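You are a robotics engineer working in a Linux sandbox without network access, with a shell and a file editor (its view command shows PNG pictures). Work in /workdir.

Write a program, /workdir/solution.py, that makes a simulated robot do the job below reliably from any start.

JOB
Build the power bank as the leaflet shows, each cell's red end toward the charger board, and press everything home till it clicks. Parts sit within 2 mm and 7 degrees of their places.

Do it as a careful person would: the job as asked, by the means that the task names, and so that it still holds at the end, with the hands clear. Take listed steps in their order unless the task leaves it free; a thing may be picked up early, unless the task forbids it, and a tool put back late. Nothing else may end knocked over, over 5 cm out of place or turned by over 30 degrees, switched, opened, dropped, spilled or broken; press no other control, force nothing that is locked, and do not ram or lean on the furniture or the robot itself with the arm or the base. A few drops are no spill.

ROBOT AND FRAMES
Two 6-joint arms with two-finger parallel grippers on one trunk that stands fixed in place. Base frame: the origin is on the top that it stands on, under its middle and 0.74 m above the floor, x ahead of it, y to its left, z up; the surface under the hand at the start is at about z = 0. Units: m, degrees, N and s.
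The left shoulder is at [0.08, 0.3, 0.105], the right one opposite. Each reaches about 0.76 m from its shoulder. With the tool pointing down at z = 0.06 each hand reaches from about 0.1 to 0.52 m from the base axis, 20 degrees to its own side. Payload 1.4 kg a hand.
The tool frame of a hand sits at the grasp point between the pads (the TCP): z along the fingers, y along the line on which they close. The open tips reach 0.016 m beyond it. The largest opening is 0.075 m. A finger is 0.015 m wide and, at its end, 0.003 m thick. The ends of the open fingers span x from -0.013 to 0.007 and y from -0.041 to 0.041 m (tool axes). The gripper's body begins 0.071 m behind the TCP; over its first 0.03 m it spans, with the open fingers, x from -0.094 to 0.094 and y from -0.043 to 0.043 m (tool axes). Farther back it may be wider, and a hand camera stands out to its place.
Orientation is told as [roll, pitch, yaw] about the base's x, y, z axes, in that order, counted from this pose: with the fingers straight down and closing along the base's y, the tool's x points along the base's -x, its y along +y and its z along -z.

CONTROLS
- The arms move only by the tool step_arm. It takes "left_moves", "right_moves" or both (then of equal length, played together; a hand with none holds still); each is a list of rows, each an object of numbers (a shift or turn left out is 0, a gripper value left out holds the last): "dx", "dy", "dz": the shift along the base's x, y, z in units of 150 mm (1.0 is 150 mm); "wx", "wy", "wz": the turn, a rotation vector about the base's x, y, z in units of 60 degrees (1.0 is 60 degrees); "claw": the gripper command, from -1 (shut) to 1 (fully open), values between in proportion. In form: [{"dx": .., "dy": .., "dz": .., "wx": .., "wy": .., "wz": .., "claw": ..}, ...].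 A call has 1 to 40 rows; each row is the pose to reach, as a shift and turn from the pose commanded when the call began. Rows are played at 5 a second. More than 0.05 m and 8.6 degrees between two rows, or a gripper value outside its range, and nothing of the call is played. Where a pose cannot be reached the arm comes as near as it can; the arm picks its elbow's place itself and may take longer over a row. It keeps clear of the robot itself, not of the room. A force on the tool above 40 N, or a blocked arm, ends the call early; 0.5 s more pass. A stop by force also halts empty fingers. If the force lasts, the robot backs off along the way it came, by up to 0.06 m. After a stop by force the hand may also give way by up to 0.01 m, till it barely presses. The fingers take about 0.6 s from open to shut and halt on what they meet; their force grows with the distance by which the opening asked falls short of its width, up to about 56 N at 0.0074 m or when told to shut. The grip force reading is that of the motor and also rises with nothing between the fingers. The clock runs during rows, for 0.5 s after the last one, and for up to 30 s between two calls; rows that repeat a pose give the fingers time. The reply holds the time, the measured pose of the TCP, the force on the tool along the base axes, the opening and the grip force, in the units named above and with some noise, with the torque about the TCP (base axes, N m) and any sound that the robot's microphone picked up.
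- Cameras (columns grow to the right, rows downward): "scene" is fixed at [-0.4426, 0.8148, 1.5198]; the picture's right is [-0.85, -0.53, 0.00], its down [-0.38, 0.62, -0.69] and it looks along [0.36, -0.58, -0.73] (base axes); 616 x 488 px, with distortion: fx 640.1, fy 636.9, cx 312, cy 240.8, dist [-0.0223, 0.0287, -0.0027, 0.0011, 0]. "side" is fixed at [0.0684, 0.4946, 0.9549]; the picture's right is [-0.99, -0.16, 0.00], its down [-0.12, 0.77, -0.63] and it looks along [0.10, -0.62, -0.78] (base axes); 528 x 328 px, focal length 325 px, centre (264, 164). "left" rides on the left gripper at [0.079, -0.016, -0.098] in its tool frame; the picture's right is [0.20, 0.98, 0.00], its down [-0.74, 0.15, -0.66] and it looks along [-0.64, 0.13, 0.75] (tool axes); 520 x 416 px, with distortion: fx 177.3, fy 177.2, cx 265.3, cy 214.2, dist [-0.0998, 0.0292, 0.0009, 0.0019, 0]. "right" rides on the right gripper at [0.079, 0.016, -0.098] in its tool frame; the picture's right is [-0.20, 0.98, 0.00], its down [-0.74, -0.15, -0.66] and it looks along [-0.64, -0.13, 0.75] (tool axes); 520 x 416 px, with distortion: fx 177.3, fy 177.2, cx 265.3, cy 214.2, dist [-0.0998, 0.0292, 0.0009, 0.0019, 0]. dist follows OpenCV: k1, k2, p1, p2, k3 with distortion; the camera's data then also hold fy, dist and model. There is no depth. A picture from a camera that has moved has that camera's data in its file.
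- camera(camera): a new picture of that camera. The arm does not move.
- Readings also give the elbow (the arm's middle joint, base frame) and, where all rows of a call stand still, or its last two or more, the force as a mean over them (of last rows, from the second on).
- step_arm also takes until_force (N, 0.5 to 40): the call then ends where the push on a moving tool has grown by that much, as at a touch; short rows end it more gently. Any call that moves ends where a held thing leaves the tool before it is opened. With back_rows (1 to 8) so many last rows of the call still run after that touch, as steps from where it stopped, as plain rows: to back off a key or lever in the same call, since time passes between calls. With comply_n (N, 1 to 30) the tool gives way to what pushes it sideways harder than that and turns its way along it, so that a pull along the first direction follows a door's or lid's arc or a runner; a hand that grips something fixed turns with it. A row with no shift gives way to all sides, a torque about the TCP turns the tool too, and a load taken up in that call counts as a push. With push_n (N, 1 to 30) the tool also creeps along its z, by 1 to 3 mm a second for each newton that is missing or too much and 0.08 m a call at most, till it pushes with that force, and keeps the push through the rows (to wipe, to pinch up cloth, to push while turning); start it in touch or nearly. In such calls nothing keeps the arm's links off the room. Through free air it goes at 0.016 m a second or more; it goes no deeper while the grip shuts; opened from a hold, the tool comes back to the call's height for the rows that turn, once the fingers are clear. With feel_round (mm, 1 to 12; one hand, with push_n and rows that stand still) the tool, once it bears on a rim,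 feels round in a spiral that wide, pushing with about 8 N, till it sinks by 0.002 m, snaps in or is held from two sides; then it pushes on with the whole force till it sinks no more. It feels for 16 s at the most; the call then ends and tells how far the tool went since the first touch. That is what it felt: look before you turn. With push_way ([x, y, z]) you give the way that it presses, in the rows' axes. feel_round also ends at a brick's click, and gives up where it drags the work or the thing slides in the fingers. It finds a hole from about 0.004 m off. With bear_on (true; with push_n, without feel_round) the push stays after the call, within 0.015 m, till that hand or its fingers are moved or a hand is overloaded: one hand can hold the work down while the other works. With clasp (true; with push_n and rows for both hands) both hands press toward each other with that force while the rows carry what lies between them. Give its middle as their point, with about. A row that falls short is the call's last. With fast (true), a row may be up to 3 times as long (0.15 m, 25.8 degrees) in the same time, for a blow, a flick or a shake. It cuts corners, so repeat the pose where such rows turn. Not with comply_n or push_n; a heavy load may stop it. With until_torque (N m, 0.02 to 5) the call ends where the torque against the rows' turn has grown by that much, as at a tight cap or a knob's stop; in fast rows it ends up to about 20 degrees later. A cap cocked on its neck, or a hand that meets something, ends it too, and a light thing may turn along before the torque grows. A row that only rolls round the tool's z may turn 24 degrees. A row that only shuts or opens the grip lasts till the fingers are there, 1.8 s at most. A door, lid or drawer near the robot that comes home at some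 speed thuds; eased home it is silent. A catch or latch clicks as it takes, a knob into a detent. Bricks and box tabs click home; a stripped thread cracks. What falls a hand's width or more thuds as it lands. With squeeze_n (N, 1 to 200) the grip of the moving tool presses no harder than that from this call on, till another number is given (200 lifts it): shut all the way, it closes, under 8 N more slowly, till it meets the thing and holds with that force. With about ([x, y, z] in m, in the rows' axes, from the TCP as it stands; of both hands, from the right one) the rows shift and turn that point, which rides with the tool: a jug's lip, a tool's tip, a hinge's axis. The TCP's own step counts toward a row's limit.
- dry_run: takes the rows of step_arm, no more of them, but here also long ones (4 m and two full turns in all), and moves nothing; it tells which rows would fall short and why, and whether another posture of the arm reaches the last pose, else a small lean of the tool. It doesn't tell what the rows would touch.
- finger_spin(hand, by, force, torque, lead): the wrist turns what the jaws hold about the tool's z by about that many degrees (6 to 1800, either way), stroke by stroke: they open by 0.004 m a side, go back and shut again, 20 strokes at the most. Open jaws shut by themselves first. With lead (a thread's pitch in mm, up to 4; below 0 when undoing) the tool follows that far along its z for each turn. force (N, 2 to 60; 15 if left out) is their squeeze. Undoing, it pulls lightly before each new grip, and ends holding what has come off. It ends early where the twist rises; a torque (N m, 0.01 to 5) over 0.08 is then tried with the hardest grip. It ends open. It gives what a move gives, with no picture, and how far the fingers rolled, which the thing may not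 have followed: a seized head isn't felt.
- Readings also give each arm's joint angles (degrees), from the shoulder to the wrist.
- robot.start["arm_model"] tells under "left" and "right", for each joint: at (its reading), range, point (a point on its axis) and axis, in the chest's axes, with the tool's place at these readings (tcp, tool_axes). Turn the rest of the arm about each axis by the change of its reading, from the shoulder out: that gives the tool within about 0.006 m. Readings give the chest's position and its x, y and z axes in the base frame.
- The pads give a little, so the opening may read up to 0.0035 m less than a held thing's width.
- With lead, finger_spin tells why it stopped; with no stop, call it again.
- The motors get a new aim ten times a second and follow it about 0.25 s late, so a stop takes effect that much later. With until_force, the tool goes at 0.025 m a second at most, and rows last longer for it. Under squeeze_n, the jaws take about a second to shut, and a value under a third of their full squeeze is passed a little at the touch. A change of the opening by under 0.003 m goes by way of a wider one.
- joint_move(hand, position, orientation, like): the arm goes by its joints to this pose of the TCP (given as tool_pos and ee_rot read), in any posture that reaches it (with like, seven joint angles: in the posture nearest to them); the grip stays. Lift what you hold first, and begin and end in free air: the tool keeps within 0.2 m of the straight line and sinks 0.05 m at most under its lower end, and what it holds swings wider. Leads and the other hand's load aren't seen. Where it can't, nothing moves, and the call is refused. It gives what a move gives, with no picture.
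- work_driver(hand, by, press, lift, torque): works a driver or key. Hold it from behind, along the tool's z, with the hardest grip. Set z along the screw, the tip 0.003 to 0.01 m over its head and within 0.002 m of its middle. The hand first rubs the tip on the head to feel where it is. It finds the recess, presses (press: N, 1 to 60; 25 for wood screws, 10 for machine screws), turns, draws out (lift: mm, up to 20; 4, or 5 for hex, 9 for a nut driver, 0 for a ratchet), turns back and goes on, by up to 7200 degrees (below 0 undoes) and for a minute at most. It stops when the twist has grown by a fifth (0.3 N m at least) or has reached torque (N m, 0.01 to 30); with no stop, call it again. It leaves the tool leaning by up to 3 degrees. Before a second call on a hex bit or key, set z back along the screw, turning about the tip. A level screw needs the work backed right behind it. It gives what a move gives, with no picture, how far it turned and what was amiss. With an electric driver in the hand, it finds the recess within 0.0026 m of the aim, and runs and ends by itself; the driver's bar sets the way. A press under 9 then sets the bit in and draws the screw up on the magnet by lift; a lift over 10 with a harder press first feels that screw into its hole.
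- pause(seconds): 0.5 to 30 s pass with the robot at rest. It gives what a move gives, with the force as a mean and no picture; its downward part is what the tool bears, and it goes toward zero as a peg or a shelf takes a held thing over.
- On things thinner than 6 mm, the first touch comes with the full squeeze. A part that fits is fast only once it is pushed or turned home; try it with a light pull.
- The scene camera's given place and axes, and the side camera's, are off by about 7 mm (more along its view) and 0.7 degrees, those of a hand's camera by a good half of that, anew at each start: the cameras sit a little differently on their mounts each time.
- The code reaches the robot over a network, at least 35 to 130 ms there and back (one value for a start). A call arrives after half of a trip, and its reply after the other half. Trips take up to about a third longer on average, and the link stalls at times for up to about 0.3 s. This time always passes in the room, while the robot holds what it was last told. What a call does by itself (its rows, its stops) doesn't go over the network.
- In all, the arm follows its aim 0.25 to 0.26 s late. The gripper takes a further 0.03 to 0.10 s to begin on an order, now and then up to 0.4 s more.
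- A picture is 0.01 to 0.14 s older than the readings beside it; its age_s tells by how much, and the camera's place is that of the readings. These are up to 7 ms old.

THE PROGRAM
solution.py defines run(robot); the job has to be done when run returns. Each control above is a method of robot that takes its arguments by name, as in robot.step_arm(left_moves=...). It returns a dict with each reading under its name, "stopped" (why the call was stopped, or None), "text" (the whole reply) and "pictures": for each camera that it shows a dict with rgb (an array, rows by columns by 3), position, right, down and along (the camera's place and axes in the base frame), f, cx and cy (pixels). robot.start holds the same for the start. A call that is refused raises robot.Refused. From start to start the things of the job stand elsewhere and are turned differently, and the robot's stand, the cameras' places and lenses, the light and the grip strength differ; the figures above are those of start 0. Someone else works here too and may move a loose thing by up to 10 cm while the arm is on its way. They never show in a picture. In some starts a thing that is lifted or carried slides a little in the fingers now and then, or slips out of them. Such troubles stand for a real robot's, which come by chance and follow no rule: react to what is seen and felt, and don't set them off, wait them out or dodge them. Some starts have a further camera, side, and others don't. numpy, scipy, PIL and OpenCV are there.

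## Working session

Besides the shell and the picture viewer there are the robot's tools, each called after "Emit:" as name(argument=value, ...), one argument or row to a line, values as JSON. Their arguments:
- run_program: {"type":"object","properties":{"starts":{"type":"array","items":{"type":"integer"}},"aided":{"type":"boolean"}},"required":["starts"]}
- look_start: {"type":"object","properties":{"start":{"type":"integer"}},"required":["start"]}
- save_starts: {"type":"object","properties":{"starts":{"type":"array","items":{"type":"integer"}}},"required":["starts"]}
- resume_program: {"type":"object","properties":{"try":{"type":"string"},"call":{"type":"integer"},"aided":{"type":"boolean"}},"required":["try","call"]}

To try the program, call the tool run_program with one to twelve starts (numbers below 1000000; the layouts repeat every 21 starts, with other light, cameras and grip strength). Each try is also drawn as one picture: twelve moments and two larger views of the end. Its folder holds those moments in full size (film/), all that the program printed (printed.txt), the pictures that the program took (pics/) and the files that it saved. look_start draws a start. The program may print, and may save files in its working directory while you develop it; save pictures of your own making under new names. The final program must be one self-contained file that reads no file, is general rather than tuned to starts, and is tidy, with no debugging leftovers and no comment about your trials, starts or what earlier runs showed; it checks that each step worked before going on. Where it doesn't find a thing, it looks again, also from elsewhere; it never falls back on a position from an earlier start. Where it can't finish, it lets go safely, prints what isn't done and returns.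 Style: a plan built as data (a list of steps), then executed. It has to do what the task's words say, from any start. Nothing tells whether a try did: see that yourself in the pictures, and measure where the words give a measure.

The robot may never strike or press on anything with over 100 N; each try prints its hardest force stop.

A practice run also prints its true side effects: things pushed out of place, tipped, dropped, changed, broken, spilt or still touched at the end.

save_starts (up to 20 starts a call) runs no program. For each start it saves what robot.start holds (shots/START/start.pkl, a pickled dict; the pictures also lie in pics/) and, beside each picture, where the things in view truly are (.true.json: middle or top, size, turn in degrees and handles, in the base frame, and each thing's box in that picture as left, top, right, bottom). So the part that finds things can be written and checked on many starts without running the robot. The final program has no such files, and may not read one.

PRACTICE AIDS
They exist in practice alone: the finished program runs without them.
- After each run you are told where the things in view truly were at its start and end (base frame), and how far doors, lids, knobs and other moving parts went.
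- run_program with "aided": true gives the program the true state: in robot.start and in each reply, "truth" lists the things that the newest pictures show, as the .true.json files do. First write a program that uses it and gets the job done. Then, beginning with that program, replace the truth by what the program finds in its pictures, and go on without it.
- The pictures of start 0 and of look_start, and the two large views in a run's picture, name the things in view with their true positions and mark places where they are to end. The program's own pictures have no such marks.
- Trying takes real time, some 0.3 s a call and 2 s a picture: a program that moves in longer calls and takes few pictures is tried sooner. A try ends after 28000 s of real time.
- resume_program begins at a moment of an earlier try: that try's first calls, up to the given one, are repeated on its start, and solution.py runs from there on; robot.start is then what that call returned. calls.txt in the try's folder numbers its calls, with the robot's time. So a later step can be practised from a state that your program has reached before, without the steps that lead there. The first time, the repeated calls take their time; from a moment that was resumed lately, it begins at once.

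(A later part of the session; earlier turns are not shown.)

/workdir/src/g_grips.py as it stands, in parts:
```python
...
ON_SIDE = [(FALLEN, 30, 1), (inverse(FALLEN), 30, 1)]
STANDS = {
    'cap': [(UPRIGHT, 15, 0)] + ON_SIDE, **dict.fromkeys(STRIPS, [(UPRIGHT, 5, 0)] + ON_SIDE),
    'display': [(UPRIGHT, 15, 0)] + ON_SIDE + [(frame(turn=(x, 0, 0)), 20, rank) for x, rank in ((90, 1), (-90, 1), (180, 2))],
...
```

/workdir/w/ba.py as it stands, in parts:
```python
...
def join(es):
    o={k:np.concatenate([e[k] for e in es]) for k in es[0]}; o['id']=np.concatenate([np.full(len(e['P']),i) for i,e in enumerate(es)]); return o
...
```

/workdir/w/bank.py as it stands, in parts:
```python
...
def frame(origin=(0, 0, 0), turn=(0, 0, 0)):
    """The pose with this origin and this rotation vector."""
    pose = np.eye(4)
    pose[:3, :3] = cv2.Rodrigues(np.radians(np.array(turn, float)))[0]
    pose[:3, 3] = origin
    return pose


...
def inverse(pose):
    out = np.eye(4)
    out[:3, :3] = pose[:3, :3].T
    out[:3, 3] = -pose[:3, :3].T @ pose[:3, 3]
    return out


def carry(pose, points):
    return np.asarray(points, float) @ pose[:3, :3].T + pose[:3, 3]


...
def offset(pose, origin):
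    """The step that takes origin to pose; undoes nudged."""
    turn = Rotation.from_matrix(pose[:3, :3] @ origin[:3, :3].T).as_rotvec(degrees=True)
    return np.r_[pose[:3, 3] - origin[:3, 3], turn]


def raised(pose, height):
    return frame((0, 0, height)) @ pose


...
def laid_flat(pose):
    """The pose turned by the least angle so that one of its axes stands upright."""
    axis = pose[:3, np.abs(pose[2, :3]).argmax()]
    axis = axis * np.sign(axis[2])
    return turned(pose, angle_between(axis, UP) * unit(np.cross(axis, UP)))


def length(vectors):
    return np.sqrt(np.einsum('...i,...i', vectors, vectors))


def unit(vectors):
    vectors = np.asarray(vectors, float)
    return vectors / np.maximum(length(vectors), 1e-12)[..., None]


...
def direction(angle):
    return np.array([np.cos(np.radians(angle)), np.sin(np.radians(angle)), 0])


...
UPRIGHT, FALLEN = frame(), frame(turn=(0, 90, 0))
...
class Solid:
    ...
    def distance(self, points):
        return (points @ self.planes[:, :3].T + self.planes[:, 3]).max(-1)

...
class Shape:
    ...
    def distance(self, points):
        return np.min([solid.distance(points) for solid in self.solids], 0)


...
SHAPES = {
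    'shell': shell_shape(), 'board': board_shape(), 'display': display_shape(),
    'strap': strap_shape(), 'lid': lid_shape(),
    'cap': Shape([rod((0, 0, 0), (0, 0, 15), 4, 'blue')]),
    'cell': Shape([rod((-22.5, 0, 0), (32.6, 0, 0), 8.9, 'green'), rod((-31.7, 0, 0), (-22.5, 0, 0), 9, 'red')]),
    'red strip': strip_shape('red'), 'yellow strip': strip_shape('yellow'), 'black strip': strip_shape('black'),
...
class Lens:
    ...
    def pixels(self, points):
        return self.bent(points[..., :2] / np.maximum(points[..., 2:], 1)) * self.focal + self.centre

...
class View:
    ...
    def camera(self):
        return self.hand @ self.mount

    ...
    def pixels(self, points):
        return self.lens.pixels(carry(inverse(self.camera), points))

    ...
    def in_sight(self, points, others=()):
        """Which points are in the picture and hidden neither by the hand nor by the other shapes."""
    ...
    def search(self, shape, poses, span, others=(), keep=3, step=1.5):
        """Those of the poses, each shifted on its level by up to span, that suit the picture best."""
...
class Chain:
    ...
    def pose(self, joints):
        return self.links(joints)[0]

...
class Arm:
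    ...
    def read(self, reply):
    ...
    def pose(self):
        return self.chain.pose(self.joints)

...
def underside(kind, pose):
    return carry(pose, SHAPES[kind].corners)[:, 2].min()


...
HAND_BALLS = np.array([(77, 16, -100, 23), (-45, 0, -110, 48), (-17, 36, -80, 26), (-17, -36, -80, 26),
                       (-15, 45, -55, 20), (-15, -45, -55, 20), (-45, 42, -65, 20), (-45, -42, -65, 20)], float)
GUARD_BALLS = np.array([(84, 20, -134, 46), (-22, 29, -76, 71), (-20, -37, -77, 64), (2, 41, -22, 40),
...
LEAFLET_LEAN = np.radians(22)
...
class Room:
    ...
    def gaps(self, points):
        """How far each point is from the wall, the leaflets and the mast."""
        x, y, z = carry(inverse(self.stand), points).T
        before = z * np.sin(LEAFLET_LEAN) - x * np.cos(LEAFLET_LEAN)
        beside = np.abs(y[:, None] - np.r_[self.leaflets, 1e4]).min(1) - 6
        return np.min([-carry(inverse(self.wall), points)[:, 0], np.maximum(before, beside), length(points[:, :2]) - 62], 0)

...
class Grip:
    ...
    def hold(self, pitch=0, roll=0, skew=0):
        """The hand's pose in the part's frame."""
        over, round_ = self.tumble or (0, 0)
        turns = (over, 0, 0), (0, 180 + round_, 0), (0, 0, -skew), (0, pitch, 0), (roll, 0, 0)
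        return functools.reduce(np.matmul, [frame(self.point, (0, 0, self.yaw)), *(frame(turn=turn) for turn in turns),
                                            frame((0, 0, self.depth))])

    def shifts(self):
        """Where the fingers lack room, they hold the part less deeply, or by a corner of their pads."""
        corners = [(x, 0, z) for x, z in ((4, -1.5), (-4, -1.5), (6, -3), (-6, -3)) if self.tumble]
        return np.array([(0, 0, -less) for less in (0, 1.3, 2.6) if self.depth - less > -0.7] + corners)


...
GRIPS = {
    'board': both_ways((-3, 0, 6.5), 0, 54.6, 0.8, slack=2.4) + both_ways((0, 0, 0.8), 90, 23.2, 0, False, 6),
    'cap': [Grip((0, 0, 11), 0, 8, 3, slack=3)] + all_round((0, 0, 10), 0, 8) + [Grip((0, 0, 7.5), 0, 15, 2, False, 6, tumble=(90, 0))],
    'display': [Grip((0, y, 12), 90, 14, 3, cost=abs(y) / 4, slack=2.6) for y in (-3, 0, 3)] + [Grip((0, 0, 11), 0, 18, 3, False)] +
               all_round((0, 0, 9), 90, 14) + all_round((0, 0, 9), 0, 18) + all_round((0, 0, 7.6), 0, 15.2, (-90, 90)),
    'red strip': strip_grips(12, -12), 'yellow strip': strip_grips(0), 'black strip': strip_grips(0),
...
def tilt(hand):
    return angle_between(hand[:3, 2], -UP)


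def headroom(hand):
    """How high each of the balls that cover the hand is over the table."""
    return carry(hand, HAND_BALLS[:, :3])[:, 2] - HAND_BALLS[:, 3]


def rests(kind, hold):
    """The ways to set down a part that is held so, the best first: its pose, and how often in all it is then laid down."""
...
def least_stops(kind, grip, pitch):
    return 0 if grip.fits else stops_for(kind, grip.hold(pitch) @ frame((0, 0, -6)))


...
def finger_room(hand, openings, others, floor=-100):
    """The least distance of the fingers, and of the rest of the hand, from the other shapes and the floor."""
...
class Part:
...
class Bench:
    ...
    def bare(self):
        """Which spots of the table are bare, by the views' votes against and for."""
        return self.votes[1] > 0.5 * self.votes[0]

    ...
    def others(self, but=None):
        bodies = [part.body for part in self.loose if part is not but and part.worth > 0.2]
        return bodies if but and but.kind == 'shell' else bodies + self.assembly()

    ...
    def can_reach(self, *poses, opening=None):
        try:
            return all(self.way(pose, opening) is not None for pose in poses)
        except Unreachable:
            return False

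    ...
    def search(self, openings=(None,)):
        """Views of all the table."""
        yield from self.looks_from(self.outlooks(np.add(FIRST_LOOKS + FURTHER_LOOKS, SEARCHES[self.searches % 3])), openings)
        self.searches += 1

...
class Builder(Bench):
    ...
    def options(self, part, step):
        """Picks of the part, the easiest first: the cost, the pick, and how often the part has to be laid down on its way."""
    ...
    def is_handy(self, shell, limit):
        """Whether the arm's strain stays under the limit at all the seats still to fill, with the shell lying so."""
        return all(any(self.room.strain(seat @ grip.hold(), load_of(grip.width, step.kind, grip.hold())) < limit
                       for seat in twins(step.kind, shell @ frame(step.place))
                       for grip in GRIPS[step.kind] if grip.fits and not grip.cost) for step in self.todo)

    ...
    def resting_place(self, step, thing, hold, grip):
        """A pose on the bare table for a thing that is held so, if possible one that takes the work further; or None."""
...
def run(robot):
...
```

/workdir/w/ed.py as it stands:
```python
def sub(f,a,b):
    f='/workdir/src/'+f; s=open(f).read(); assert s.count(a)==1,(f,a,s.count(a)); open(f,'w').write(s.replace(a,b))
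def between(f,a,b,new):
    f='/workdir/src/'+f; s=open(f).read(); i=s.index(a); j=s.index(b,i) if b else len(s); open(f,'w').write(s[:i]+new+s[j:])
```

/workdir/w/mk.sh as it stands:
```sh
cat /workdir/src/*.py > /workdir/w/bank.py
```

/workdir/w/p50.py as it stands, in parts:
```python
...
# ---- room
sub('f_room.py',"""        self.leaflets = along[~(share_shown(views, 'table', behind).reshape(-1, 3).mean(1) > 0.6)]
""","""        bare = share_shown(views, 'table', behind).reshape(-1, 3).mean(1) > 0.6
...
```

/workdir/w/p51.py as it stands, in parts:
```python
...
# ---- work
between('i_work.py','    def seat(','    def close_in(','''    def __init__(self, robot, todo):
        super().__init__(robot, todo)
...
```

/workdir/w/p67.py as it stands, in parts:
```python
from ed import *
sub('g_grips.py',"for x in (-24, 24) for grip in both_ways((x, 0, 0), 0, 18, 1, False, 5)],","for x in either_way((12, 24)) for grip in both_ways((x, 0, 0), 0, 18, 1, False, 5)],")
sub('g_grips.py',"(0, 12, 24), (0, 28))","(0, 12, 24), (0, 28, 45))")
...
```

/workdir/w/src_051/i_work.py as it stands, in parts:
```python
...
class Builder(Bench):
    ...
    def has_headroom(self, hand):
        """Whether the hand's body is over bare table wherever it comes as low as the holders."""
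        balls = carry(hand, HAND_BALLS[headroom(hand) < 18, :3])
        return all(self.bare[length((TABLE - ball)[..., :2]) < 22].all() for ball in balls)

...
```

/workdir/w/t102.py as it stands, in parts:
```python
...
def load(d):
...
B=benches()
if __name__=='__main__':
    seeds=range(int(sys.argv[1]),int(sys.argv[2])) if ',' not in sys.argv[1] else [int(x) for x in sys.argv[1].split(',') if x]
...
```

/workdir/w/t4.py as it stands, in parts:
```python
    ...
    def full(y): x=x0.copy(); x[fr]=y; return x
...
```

```bash
cd /workdir/w; cat > t107.py <<'E'
from t102 import *
rows=[]
for f in glob.glob('/workdir/runs/0[45]*/log.txt'):
    d=f[:-8]
    if int(d.split('/')[-1][:3])<46: continue
    L=open(f).read().split('\n')
    for i,l in enumerate(L):
        if 'put_down' in l and 'TROUBLE' not in l:
            m=re.search(r'glide P\(([-\d.]+),([-\d.]+),([-\d.]+) h([-\d.]+) t([\d.]+)\).*err \[(.*?)\] F \[(.*?)\]',L[i-3])
            s=[x for x in L[i-9:i] if 'sight_held' in x]
            if not m or float(m[5])<28 or not s: continue
            n=int(s[-1][1:].split()[0]); v=pickle.load(open(d+'/v%d.pkl'%n,'rb'))
            e=np.array(m[6].split(),float); F=np.array(m[7].split(),float); pitch=np.degrees(np.arcsin(v.hand[2,0]))
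            nxt=[x for x in L[i:i+60] if ' locate' in x][:1]
            rows.append((pitch,'%s %d %s p%.0f z%.1f ez%.1f Fz%.1f held %s then %s'%(d[-12:],n,l.split('put_down')[1][:12],pitch,float(m[3]),e[2],F[2],re.search(r'TRUE.* (t\d+)',s[-1])[1],nxt and re.findall(r'TRUE.* (t\d+)',nxt[0]))))
print('\n'.join(r for p,r in sorted(rows)))
E
python t107.py
```

```text
050_start132 466  yellow stri p-43 z14.1 ez-0.1 Fz-0.5 held t5 then ['t0']
050_start223 255  button cap  p-42 z8.1 ez0.6 Fz-0.2 held t12 then ['t0']
047_start112 162  button cap  p-42 z7.1 ez1.2 Fz1.0 held t13 then ['t0']
050_start211 332  button cap  p-42 z7.1 ez0.2 Fz-0.3 held t12 then ['t0']
050_start131 236  button cap  p-42 z9.1 ez1.1 Fz-0.8 held t12 then ['t0']
051_start141 300  first strap p-39 z6.2 ez1.3 Fz1.0 held t18 then ['t0']
051_start141 124  first strap p-35 z6.6 ez1.3 Fz-0.5 held t179 then ['t180']
047_start112 743  left cell o p-35 z10.6 ez0.1 Fz-2.2 held t112 then ['t113']
/046_start97 525  middle cell p-34 z8.6 ez0.4 Fz0.1 held t1 then ['t0']
050_start223 694  middle cell p-34 z6.7 ez0.7 Fz0.2 held t2 then ['t0']
050_start136 427  display  -> p-30 z9.2 ez-0.2 Fz0.9 held t90 then ['t90']
050_start132 435  yellow stri p-29 z6.1 ez-0.8 Fz0.0 held t90 then ['t90']
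050_start136 365  display  -> p-29 z9.3 ez-0.4 Fz-0.2 held t89 then ['t90']
050_start136 396  display  -> p-29 z7.8 ez-0.5 Fz-1.1 held t90 then ['t90']
050_start136 336  display  -> p-29 z8.7 ez0.4 Fz0.3 held t89 then ['t90']
/046_start91 250  button cap  p30 z6.5 ez0.4 Fz-0.7 held t90 then ['t90']
050_start217 203  button cap  p30 z8.3 ez-0.1 Fz0.2 held t89 then ['t90']
/046_start91 222  button cap  p35 z6.0 ez-0.2 Fz0.0 held t77 then ['t90']
/046_start91 164  button cap  p35 z6.0 ez0.1 Fz0.1 held t77 then ['t90']
051_start143 306  first strap p38 z6.2 ez2.4 Fz0.4 held t99 then ['t78']
051_start142 375  first strap p38 z6.2 ez4.1 Fz6.4 held t13 then ['t0']
051_start142 312  first strap p38 z6.2 ez-0.1 Fz0.2 held t99 then ['t78']
051_start143 334  first strap p38 z6.6 ez1.1 Fz-0.7 held t15 then ['t0']
051_start141 271  first strap p39 z6.2 ez0.8 Fz0.7 held t99 then ['t78']
050_start126 223  button cap  p39 z8.2 ez1.1 Fz0.5 held t13 then ['t0']
050_start217 145  button cap  p41 z7.9 ez5.5 Fz2.9 held t12 then ['t90']
050_start136 459  display  -> p41 z10.5 ez0.2 Fz-0.4 held t12 then ['t0']
/046_start91 194  button cap  p42 z8.8 ez4.6 Fz3.3 held t13 then ['t0']
050_start211 271  button cap  p42 z8.1 ez4.0 Fz2.8 held t12 then ['t90']
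050_start131 206  button cap  p42 z8.7 ez7.0 Fz5.0 held t11 then ['t90']
/046_start91 135  button cap  p42 z8.0 ez5.2 Fz2.0 held t12 then ['t0']
/046_start91 285  button cap  p42 z8.2 ez4.6 Fz2.9 held t12 then ['t0']
050_start223 227  button cap  p42 z7.8 ez6.6 Fz4.3 held t10 then ['t90']
050_start217 232  button cap  p42 z9.8 ez3.5 Fz0.8 held t12 then ['t0']
050_start211 303  button cap  p42 z7.9 ez3.7 Fz1.7 held t12 then ['t90']
050_start131 425  red strip   p43 z11.2 ez1.0 Fz0.7 held t176 then ['t180']
047_start120 590  black strip p44 z12.1 ez0.4 Fz1.1 held t177 then []
```

```bash
cd /workdir/w; cat > p68.py <<'E'
from ed import *
sub('f_room.py',"""(-45, 42, -65, 20), (-45, -42, -65, 20)], float)""","""(-45, 42, -65, 20), (-45, -42, -65, 20),
                       (-68, 42, -76, 22), (-68, 0, -76, 22), (-68, -42, -76, 22)], float)""")
E
cat > t108.py <<'E'
"""chains of put-downs for tumbled parts"""
from t102 import *
import bank
LIES={'cap':[FALLEN],'display':[FALLEN,frame(turn=(90,0,0)),frame(turn=(180,0,0))],'red strip':[FALLEN],'strap':[frame(turn=(180,0,0))]}
def one(a):
    kind,seed=a; rng=np.random.default_rng(seed); n=sorted(B)[seed%len(B)]; b=load(B[n]); step=[s for s in b.todo if s.kind==kind][0]; t=time.time()
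    if not b.is_handy(b.shell,2.6): return None
    k=b.todo.index(step); b.done=b.todo[:k]; b.todo=b.todo[k:]; b.loose=[p for p in b.loose if p.kind in [s.kind for s in b.todo[1:]] and p.kind!=kind]
    while True:
        P=frame(b.arm.chain.foot+rng.uniform(130,400)*direction(rng.uniform(-60,55)),(0,0,rng.uniform(0,360)))@LIES[kind][rng.integers(len(LIES[kind]))]; P=raised(P,.7-underside(kind,P))
        c=carry(P,SHAPES[kind].corners); ij=np.rint((c[:,:2]-(-60,-740))/5).astype(int).clip(0,(119,167))
        if b.bare[ij[:,0],ij[:,1]].all() and all(s.distance(carry(inverse(p),c)).min()>10 for s,p in b.others()) and b.room.gaps(c).min()>20: break
    part=Part(kind,P,9,True); out=[]
    for _ in range(6):
        b.loose.append(part); b.held=None
        o=next((x for x in itertools.islice(b.options(part,step),100) if b.can_reach(part.pose@x[1].reach)),None)
        if o is None: return 'NOPICK %s %d %s'%(kind,seed,out)
        _,pick,stops=o; out.append('p%.0f'%np.degrees(np.arcsin((part.pose@pick.reach)[2,0]))); part.tried.append(pick.hold)
        if not stops: return 'ok%d %s %d %s %.0fs'%(len(out)//2,kind,seed,out,time.time()-t)
        b.loose.remove(part); b.held=replace(part,pose=inverse(pick.hold))
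        P=b.resting_place(step,b.held,pick.hold,pick.grip)
        if P is None: return 'NOREST %s %d %s'%(kind,seed,out)
        out.append('d%.0f'%np.degrees(np.arcsin((P@pick.hold)[2,0])))
        P=laid_flat(P); part=replace(part,pose=raised(P,.7-underside(kind,P)))
    return 'LONG %s %d %s'%(kind,seed,out)
if __name__=='__main__':
    with mp.Pool(2) as p: R=[r for r in p.map(one,[(k,s) for k in LIES for s in range(int(sys.argv[1]))],1) if r]
    for k in LIES:
        M=[r for r in R if ' %s '%k in r]; print(k,sorted(r.split()[0] for r in M)); print('\n'.join('   '+r for i,r in enumerate(M) if i<2 or not r.startswith('ok')))
E
(timeout 280 python t108.py 14 > o_before.txt; python p68.py; sh mk.sh; timeout 280 python t108.py 14 > o_after.txt); cat o_before.txt; echo; cat o_after.txt
```

```text
cap ['ok1', 'ok1', 'ok2', 'ok2', 'ok2', 'ok2', 'ok2', 'ok2', 'ok2']
   ok1 cap 2 ['p-36', 'd42', 'p-0'] 2s
   ok2 cap 3 ['p-0', 'd-0', 'p-35', 'd42', 'p24'] 35s
display ['ok2', 'ok2', 'ok2', 'ok2', 'ok2', 'ok2', 'ok2', 'ok2', 'ok3']
   ok2 display 2 ['p12', 'd12', 'p-36', 'd42', 'p-0'] 1s
   ok2 display 3 ['p18', 'd-42', 'p36', 'd-42', 'p-0'] 4s
red strip ['ok2', 'ok2', 'ok2', 'ok2', 'ok2', 'ok2', 'ok2', 'ok2', 'ok2']
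   ok2 red strip 2 ['p-0', 'd-0', 'p42', 'd-44', 'p-12'] 5s
   ok2 red strip 3 ['p-0', 'd-0', 'p-42', 'd44', 'p-24'] 17s
strap ['ok3', 'ok3', 'ok3', 'ok3', 'ok3', 'ok3', 'ok3', 'ok3', 'ok4']
   ok3 strap 2 ['p-0', 'd-0', 'p-42', 'd38', 'p36', 'd-39', 'p-0'] 10s
   ok3 strap 3 ['p6', 'd6', 'p-42', 'd38', 'p-36', 'd39', 'p-24'] 20s
```

```bash
cd /workdir/w; pkill -f t108; python - <<'E'
from t102 import *
for kind,lie in (('cap',FALLEN),('display',FALLEN),('display',frame(turn=(90,0,0))),('red strip',FALLEN),('strap',frame(turn=(180,0,0))),('strap',frame(turn=(0,78,0)))):
    P=raised(lie,.7-underside(kind,lie)); print(kind,offset(lie,frame())[3:].round())
    for g in GRIPS[kind]:
        h=P@g.hold()
        if g.tumble and 28<tilt(h)<50 and abs(h[2,1])<.1 and g.width in (8,14,18,62,68):
            out=[]
            for s in g.shifts():
                hs=h@frame(s)
                if finger_room(hs,(g.width+12,g.width),[],.1)>.6:
                    r=next(rests(kind,g.hold()@frame(s)),None)
                    out.append('%s hr%.1f'%(s[::2],headroom(hs).min())+(' ->%d d%.0f hr%.1f'%(r[1],np.degrees(np.arcsin((r[0]@g.hold())[2,0])),headroom(r[0]@g.hold()@frame(s)).min()) if r else ''))
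            print('  w%d p%.0f least%d'%(g.width,np.degrees(np.arcsin(h[2,0])),least_stops(kind,g,0)),' | '.join(out[:2]))
E
```

```text
cap [ 0. 90.  0.]
  w8 p-48 least2 [-4.  -1.5] hr-5.9 ->2 d-42 hr7.3 | [-6. -3.] hr-3.5 ->2 d-42 hr9.8
  w8 p-42 least2 [-4.  -1.5] hr6.8 ->2 d-42 hr6.8 | [-6. -3.] hr9.3 ->2 d-42 hr9.3
  w8 p-36 least2 [-4.  -1.5] hr19.3 ->2 d-36 hr19.3 | [-6. -3.] hr21.7 ->2 d-36 hr21.7
  w8 p-30 least2 [-4.  -1.5] hr31.4 ->2 d-30 hr31.4 | [-6. -3.] hr33.7 ->2 d-30 hr33.7
  w8 p30 least1 [ 4.  -1.5] hr16.1 ->2 d30 hr16.1 | [ 6. -3.] hr18.4 ->2 d30 hr18.4
  w8 p36 least1 [ 4.  -1.5] hr6.2 ->1 d-42 hr8.1 | [ 6. -3.] hr8.6 ->1 d-42 hr7.8
  w8 p42 least1 [ 4.  -1.5] hr-4.0 ->1 d-42 hr7.8 | [ 6. -3.] hr-1.5 ->1 d-42 hr7.6
  w8 p48 least1 [ 4.  -1.5] hr-14.3 ->1 d-42 hr7.4 | [ 6. -3.] hr-11.8 ->1 d-42 hr7.2
display [ 0. 90.  0.]
  w18 p-48 least2 [ 0.  -1.3] hr-6.1 ->2 d-42 hr7.6 | [ 0.  -2.6] hr-5.2 ->2 d-42 hr8.5
  w18 p-42 least2 [ 0.  -1.3] hr7.0 ->2 d-42 hr7.0 | [ 0.  -2.6] hr7.9 ->2 d-42 hr7.9
  w18 p-36 least2 [ 0.  -1.3] hr19.8 ->2 d-36 hr19.8 | [ 0.  -2.6] hr20.8 ->2 d-36 hr20.8
  w18 p-30 least2 [0. 0.] hr31.1 ->2 d-30 hr31.1 | [ 0.  -1.3] hr32.2 ->2 d-30 hr32.2
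  w18 p30 least1 [0. 0.] hr15.8 ->2 d30 hr15.8 | [ 0.  -1.3] hr16.9 ->2 d30 hr16.9
  w18 p36 least1 [ 0.  -1.3] hr6.6 ->1 d-42 hr10.2 | [ 0.  -2.6] hr7.7 ->1 d-42 hr11.2
  w18 p42 least1 [ 0.  -1.3] hr-3.8 ->1 d-42 hr9.7 | [ 0.  -2.6] hr-2.9 ->1 d-42 hr10.6
  w18 p48 least1 [ 0.  -1.3] hr-14.4 ->1 d-42 hr9.0 | [ 0.  -2.6] hr-13.6 ->1 d-42 hr9.9
display [90.  0.  0.]
  w14 p-48 least1 [0. 0.] hr-4.9 ->1 d36 hr8.5 | [ 0.  -1.3] hr-4.1 ->1 d36 hr9.5
  w14 p-42 least1 [0. 0.] hr8.0 ->1 d36 hr9.3 | [ 0.  -1.3] hr9.0 ->1 d36 hr10.3
  w14 p-36 least1 [0. 0.] hr20.7 ->2 d-36 hr20.7 | [ 0.  -1.3] hr21.8 ->2 d-36 hr21.8
  w14 p-30 least2 [0. 0.] hr33.1 ->2 d-30 hr33.1 | [ 0.  -1.3] hr34.2 ->2 d-30 hr34.2
  w14 p30 least2 [0. 0.] hr17.8 ->2 d30 hr17.8 | [ 0.  -1.3] hr18.9 ->2 d30 hr18.9
  w14 p36 least2 [0. 0.] hr7.6 ->2 d36 hr7.6 | [ 0.  -1.3] hr8.6 ->2 d36 hr8.6
  w14 p42 least2 [0. 0.] hr-2.8 ->2 d34 hr11.8 | [ 0.  -1.3] hr-1.8 ->2 d34 hr12.9
  w14 p48 least2 [0. 0.] hr-13.3 ->2 d36 hr8.7 | [ 0.  -1.3] hr-12.4 ->2 d36 hr9.7
red strip [ 0. 90.  0.]
  w62 p-48 least2 [-6. -3.] hr-6.0 ->2 d-42 hr7.1
  w62 p-42 least2 [-6. -3.] hr6.7 ->2 d-42 hr6.7
  w62 p-36 least2 [-6. -3.] hr19.2 ->2 d-36 hr19.2
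  w62 p-30 least2 [-6. -3.] hr31.2 ->2 d-30 hr31.2
  w62 p30 least2 [ 6. -3.] hr15.9 ->2 d30 hr15.9
  w62 p36 least2 [ 6. -3.] hr6.1 ->2 d36 hr6.1
  w62 p42 least1 [ 6. -3.] hr-4.1 ->1 d-44 hr6.8
  w62 p48 least1 [ 6. -3.] hr-14.4 ->1 d-42 hr11.2
strap [180.   0.   0.]
  w68 p-48 least2 [-6. -3.] hr-6.1 ->2 d35 hr6.8
  w68 p-42 least2 [-6. -3.] hr6.6 ->3 d-42 hr6.6
  w68 p-36 least3 [-6. -3.] hr19.1 ->3 d-36 hr19.1
  w68 p-30 least3 [-6. -3.] hr31.1 ->3 d-30 hr31.1
  w68 p30 least3 [ 6. -3.] hr15.8 ->3 d30 hr15.8
  w68 p36 least2 [ 6. -3.] hr6.0 ->3 d33 hr11.3
  w68 p42 least2 [ 6. -3.] hr-4.2 ->2 d-41 hr7.0
  w68 p48 least2 [ 6. -3.] hr-14.5 ->2 d-40 hr9.7
  w14 p-48 least3 [-6. -3.] hr-4.0 ->3 d-42 hr13.4
  w14 p-42 least3 [-6. -3.] hr8.7 ->3 d-42 hr8.7
  w14 p-36 least3 [-6. -3.] hr21.2 ->3 d-36 hr21.2
  w14 p-30 least3 [-4.  -1.5] hr30.9 ->3 d-30 hr30.9 | [-6. -3.] hr33.2 ->3 d-30 hr33.2
  w14 p30 least3 [ 4.  -1.5] hr15.6 ->3 d30 hr15.6 | [ 6. -3.] hr17.9 ->3 d30 hr17.9
  w14 p36 least3 [ 6. -3.] hr8.1 ->3 d36 hr8.1
  w14 p42 least3 [ 6. -3.] hr-2.1 ->3 d36 hr10.4
  w14 p48 least3 [ 6. -3.] hr-12.4 ->3 d39 hr6.6
strap [ 0. 78.  0.]
  w68 p-48 least2 [0. 0.] hr-6.1 ->2 d-36 hr18.7 | [ 0.  -1.3] hr-5.3 ->2 d-36 hr19.8
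  w68 p-42 least2 [0. 0.] hr6.8 ->2 d-30 hr31.1 | [ 0.  -1.3] hr7.8 ->2 d-30 hr32.2
  w68 p-36 least2 [0. 0.] hr19.5 ->2 d-24 hr42.2 | [ 0.  -1.3] hr20.6 ->2 d-24 hr43.4
  w68 p-30 least2 [0. 0.] hr31.9 ->2 d-18 hr42.7 | [ 0.  -1.3] hr33.0 ->2 d-18 hr44.0
  w68 p30 least1 [0. 0.] hr16.6 ->1 d-39 hr11.0 | [ 0.  -1.3] hr17.7 ->1 d-39 hr12.1
  w68 p36 least1 [0. 0.] hr6.4 ->1 d-39 hr10.4 | [ 0.  -1.3] hr7.5 ->1 d-39 hr11.4
  w68 p42 least1 [0. 0.] hr-4.0 ->1 d-36 hr16.3 | [ 0.  -1.3] hr-3.0 ->1 d-36 hr17.4
  w68 p48 least1 [0. 0.] hr-14.5 ->1 d-30 hr28.7 | [ 0.  -1.3] hr-13.6 ->1 d-30 hr29.8
```

```bash
cd /workdir/w; cat > p69.py <<'E'
from ed import *
sub('f_room.py',"(-68, 42, -76, 22), (-68, 0, -76, 22), (-68, -42, -76, 22)]","(-65, 42, -79, 22), (-65, 0, -79, 22), (-65, -42, -79, 22)]")
sub('g_grips.py',"[(UPRIGHT, 5, 0)] + ON_SIDE","[(UPRIGHT, 7, 0)] + ON_SIDE")
sub('i_work.py',"headroom(hand) < 18","headroom(hand) < 22")
E
python p69.py; sh mk.sh; cat > t109.py <<'E'
from t102 import *
for kind,lie in (('cap',FALLEN),('cap',inverse(FALLEN)),('display',FALLEN),('display',inverse(FALLEN)),('display',frame(turn=(90,0,0))),('red strip',FALLEN),('red strip',inverse(FALLEN)),('strap',frame(turn=(180,0,0))),('strap',frame(turn=(0,78,0))),('strap',frame(turn=(0,-78,0)))):
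    P=raised(lie,.7-underside(kind,lie)); print(kind,offset(lie,frame())[3:].round())
    for g in GRIPS[kind]:
        h=P@g.hold()
        if g.tumble and 34<tilt(h)<44 and abs(h[2,1])<.1 and g.width in (8,14,18,62,68) and not(kind=='strap' and g.width==14):
            out=[]
            for s in g.shifts():
                hs=h@frame(s)
                if finger_room(hs,(g.width+12,g.width),[],.1)>.6:
                    r=next(rests(kind,g.hold()@frame(s)),None)
                    out.append('%s hr%.1f'%(s[::2],headroom(hs).min())+(' ->%d d%.0f hr%.1f'%(r[1],np.degrees(np.arcsin((r[0]@g.hold())[2,0])),headroom(r[0]@g.hold()@frame(s)).min()) if r else ''))
            print('  w%d p%.0f least%d'%(g.width,np.degrees(np.arcsin(h[2,0])),least_stops(kind,g,0)),' | '.join(out[:1]))
E
python t109.py
```

```text
cap [ 0. 90.  0.]
  w8 p-42 least2 [-4.  -1.5] hr6.8 ->2 d-42 hr6.8
  w8 p-36 least2 [-4.  -1.5] hr19.3 ->2 d-36 hr19.3
  w8 p36 least1 [ 4.  -1.5] hr10.4 ->1 d-42 hr8.1
  w8 p42 least1 [ 4.  -1.5] hr0.2 ->1 d-42 hr7.8
cap [ -0. -90.  -0.]
  w8 p-42 least1 [-4.  -1.5] hr6.8 ->1 d39 hr6.8
  w8 p-36 least1 [-4.  -1.5] hr19.3 ->1 d39 hr7.0
  w8 p36 least2 [ 4.  -1.5] hr10.4 ->2 d36 hr10.4
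  w8 p42 least2 [ 4.  -1.5] hr0.2 ->2 d36 hr10.9
display [ 0. 90.  0.]
  w18 p-42 least2 [ 0.  -1.3] hr7.0 ->2 d-42 hr7.0
  w18 p-36 least2 [ 0.  -1.3] hr19.8 ->2 d-36 hr19.8
  w18 p36 least1 [ 0.  -1.3] hr10.8 ->1 d-42 hr10.2
  w18 p42 least1 [ 0.  -1.3] hr0.4 ->1 d-42 hr9.7
display [ -0. -90.  -0.]
  w18 p-42 least1 [ 0.  -1.3] hr7.0 ->1 d39 hr8.6
  w18 p-36 least1 [ 0.  -1.3] hr19.8 ->1 d39 hr9.1
  w18 p36 least2 [ 0.  -1.3] hr10.8 ->2 d36 hr10.8
  w18 p42 least2 [ 0.  -1.3] hr0.4 ->2 d36 hr11.4
display [90.  0.  0.]
  w14 p-42 least1 [0. 0.] hr8.0 ->1 d39 hr7.9
  w14 p-36 least1 [0. 0.] hr20.7 ->1 d39 hr8.7
  w14 p36 least2 [0. 0.] hr11.8 ->2 d36 hr11.8
  w14 p42 least2 [0. 0.] hr1.4 ->2 d38 hr8.8
red strip [ 0. 90.  0.]
  w62 p-42 least2 [-6. -3.] hr6.7 ->2 d-42 hr6.7
  w62 p-36 least2 [-6. -3.] hr19.2 ->2 d-36 hr19.2
  w62 p36 least1 [ 6. -3.] hr10.2 ->2 d36 hr10.2
  w62 p42 least1 [ 6. -3.] hr0.2 ->1 d-44 hr7.2
red strip [ -0. -90.  -0.]
  w62 p-42 least1 [-6. -3.] hr6.7 ->1 d41 hr6.6
  w62 p-36 least2 [-6. -3.] hr19.2 ->2 d-36 hr19.2
  w62 p36 least2 [ 6. -3.] hr10.2 ->2 d36 hr10.2
  w62 p42 least2 [ 6. -3.] hr0.2 ->2 d36 hr10.5
strap [180.   0.   0.]
  w68 p-42 least2 [-6. -3.] hr6.6 ->2 d36 hr8.8
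  w68 p-36 least3 [-6. -3.] hr19.1 ->3 d-36 hr19.1
  w68 p36 least2 [ 6. -3.] hr10.1 ->3 d36 hr10.1
  w68 p42 least2 [ 6. -3.] hr0.1 ->2 d-41 hr7.0
strap [ 0. 78.  0.]
  w68 p-42 least2 [0. 0.] hr6.8 ->2 d-30 hr31.1
  w68 p-36 least2 [0. 0.] hr19.5 ->2 d-24 hr42.2
  w68 p36 least1 [0. 0.] hr10.6 ->1 d-39 hr10.4
  w68 p42 least1 [0. 0.] hr0.2 ->1 d-36 hr16.3
strap [  0. -78.   0.]
  w68 p-42 least1 [0. 0.] hr6.8 ->1 d36 hr7.4
  w68 p-36 least1 [0. 0.] hr19.5 ->1 d36 hr8.1
  w68 p36 least2 [0. 0.] hr10.6 ->2 d24 hr27.0
  w68 p42 least2 [0. 0.] hr0.2 ->2 d30 hr19.8
```

```bash
cd /workdir/w; sed -i 's/if i<2 or not r.startswith(.ok.)/if i<1 or not r.startswith("ok") or int(r.split()[-1][:-1])>30/' t108.py; time timeout 560 python t108.py 14
```

```text
cap ['ok1', 'ok1', 'ok2', 'ok2', 'ok2', 'ok2', 'ok2', 'ok2', 'ok2']
   ok1 cap 2 ['p-36', 'd39', 'p-0'] 2s
   ok2 cap 3 ['p-0', 'd-0', 'p-35', 'd39', 'p12'] 32s
display ['ok2', 'ok2', 'ok2', 'ok2', 'ok2', 'ok2', 'ok3', 'ok3', 'ok3']
   ok2 display 2 ['p12', 'd12', 'p-36', 'd39', 'p-0'] 2s
red strip ['ok2', 'ok2', 'ok2', 'ok2', 'ok2', 'ok2', 'ok2', 'ok2', 'ok2']
   ok2 red strip 2 ['p-0', 'd-0', 'p-42', 'd41', 'p-0'] 6s
strap ['LONG', 'ok3', 'ok3', 'ok3', 'ok3', 'ok3', 'ok4', 'ok4', 'ok4']
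   ok3 strap 2 ['p-0', 'd-0', 'p-42', 'd36', 'p36', 'd-39', 'p-0'] 11s
   LONG strap 3 ['p6', 'd6', 'p-42', 'd36', 'p36', 'd36', 'p-42', 'd-42', 'p-12', 'd-12', 'p-42', 'd36']
   ok4 strap 7 ['p-0', 'd-0', 'p-42', 'd36', 'p18', 'd18', 'p-42', 'd36', 'p-12'] 32s
   ok4 strap 11 ['p-6', 'd-6', 'p-42', 'd36', 'p18', 'd18', 'p-42', 'd36', 'p-12'] 37s
real	4m26.831s
user	8m46.048s
sys	0m0.840s
```

```bash
cd /workdir; ls -la pics | head -30; find runs -name "*.png" | grep -v film | head -20
```

```text
total 8
drwxr-xr-x 2 agent agent 4096 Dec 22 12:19 .
drwxr-xr-x 8 agent agent 4096 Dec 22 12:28 ..
runs/003_start1/pics/000_scene.png
```

```bash
cd /workdir/w; cat > t110.py <<'E'
from t102 import *
best=[]
for d in ('051_start149','051_start150','051_start151','051_start147'):
    b=load('/workdir/runs/'+d); L=b.room.leaflets; run=np.split(L,np.where(np.diff(L)>11)[0]+1)[0]
    ys=np.arange(run[-1]+5,run[0]-5,-.3); ss=np.arange(290,0,-.3)
    G=np.stack(np.meshgrid(ss,ys,indexing='ij'),-1); Pts=carry(b.room.stand,np.stack([G[...,0]*np.sin(LEAFLET_LEAN),G[...,1],G[...,0]*np.cos(LEAFLET_LEAN)],-1).reshape(-1,3))
    img=np.zeros((len(Pts),3)); dist=np.full(len(Pts),1e9); nrm=b.room.stand[:3,:3]@(-np.cos(LEAFLET_LEAN),0,np.sin(LEAFLET_LEAN))
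    V=[pickle.load(open(f,'rb')) for f in glob.glob('/workdir/runs/%s/v*.pkl'%d)]
    V=sorted(V,key=lambda v:-v.camera[0,3])[:25]
    for v in V:
        px=v.pixels(Pts); r=v.camera[:3,3]-Pts; c=carry(inverse(v.camera),Pts); q=length(r)/np.maximum(unit(r)@nrm,.01)*unit(c)[:,2].clip(.3,1)
        ok=(c[:,2]>10)&(np.abs(c[:,:2])<1.9*c[:,2:]).all(1)&(px>0).all(1)&(px[:,0]<518)&(px[:,1]<290)&(q<dist)
        img[ok]=np.stack([ndimage.map_coordinates(v.rgb[...,k].astype(float),px[ok].T[::-1],order=3) for k in range(3)],-1); dist[ok]=q[ok]
    best.append((np.median(dist),img.reshape(*G.shape[:2],3)))
    print(d,np.median(dist))
cv2.imwrite('a.png',min(best,key=first)[1][...,::-1].clip(0,255))
E
python t110.py
```

```text
051_start149 197.30781361660598
051_start150 1000000000.0
051_start151 237.54687590242256
051_start147 223.6022284269782[ WARN:0@21.911] global loadsave.cpp:1063 imwrite_ Unsupported depth image for selected encoder is fallbacked to CV_8U.
```

View /workdir/w/a.png

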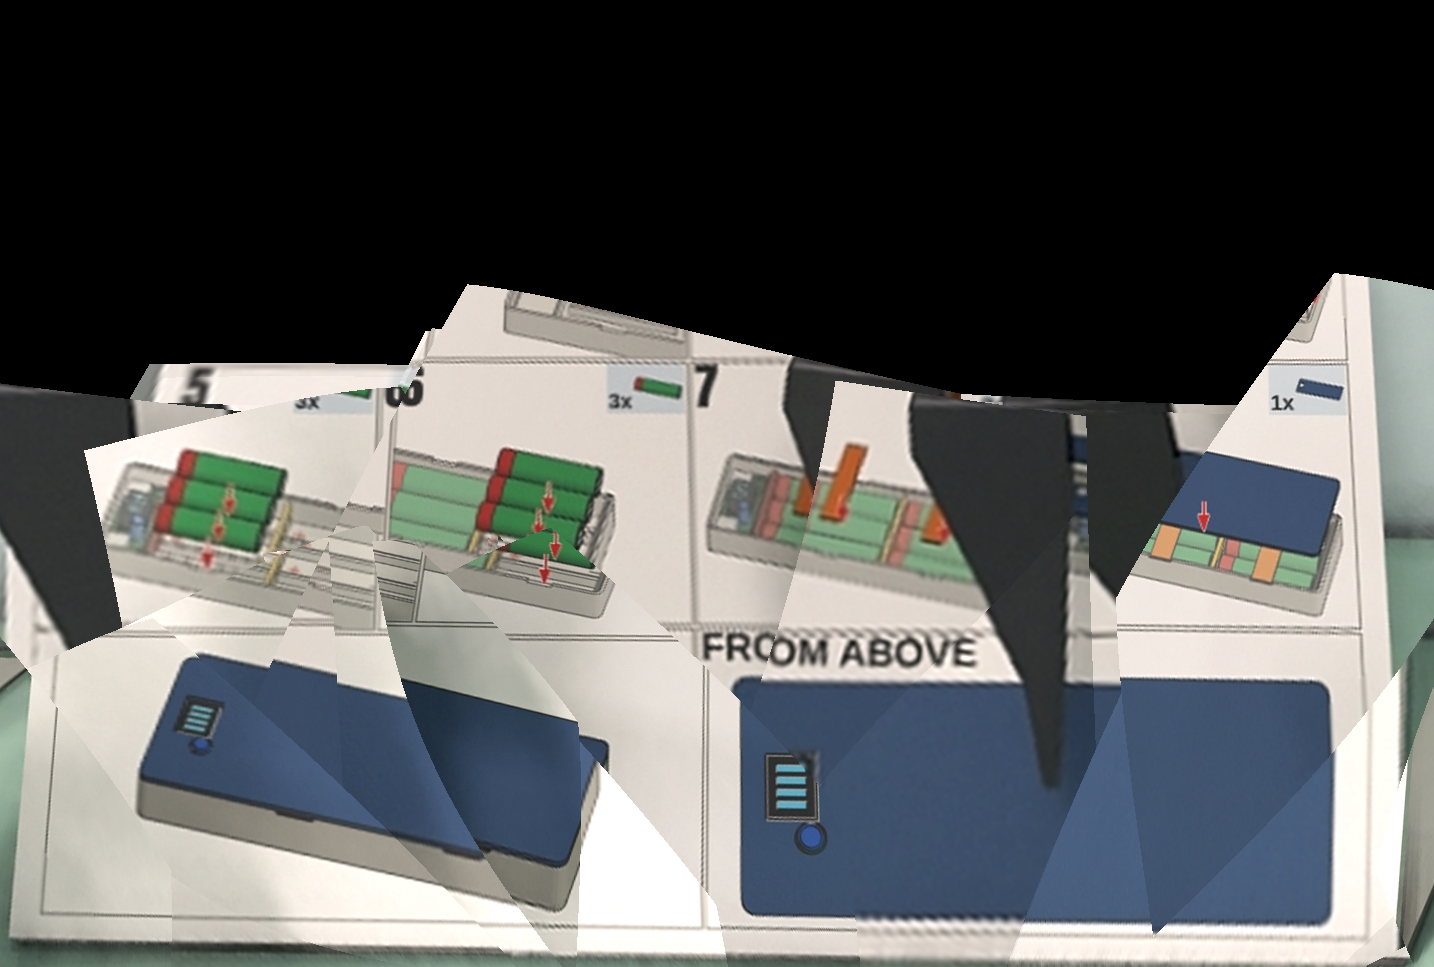

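```bash
cd /workdir/w; cat > t110.py <<'E'
from t102 import *
best=[]
for d in sorted(glob.glob('/workdir/runs/05[01]_start*'))[::2]:
    b=load(d); L=b.room.leaflets; run=np.split(L,np.where(np.diff(L)>11)[0]+1)[0]
    if len(run)<35: continue
    ys=np.arange(run[0]+125,run[0]-5,-.22); ss=np.arange(275,165,-.22)
    G=np.stack(np.meshgrid(ss,ys,indexing='ij'),-1); Pts=carry(b.room.stand,np.stack([G[...,0]*np.sin(LEAFLET_LEAN),G[...,1],G[...,0]*np.cos(LEAFLET_LEAN)],-1).reshape(-1,3))
    C=Pts.reshape(*G.shape[:2],3)[[0,0,-1,-1],[0,-1,-1,0]]
    for f in glob.glob(d+'/v*.pkl'):
        v=pickle.load(open(f,'rb'))
        if v.in_sight(np.vstack([C,Pts[::9973]])).all():
            best.append((-cv2.contourArea(v.pixels(C).astype(np.float32)),v,Pts,G.shape[:2]))
    best=sorted(best,key=first)[:4]
ims=[]
for a,v,Pts,sh in best:
    px=v.pixels(Pts); print(a); ims.append(np.stack([ndimage.map_coordinates(v.rgb[...,k].astype(float),px.T[::-1],order=3) for k in range(3)],-1).reshape(*sh,3))
cv2.imwrite('a.png',np.vstack([np.hstack(ims[:2]),np.hstack(ims[2:])])[...,::-1].clip(0,255).astype(np.uint8))
E
python t110.py
```

```text
-660.7293585320003Traceback (most recent call last):
  File "/workdir/w/t110.py", line 17, in <module>
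    cv2.imwrite('a.png',np.vstack([np.hstack(ims[:2]),np.hstack(ims[2:])])[...,::-1].clip(0,255).astype(np.uint8))
                                                      ~~~~~~~~~^^^^^^^^^
    return _nx.concatenate(arrs, 1, dtype=dtype, casting=casting)
           ~~~~~~~~~~~~~~~^^^^^^^^^^^^^^^^^^^^^^^^^^^^^^^^^^^^^^^
ValueError: need at least one array to concatenate
```

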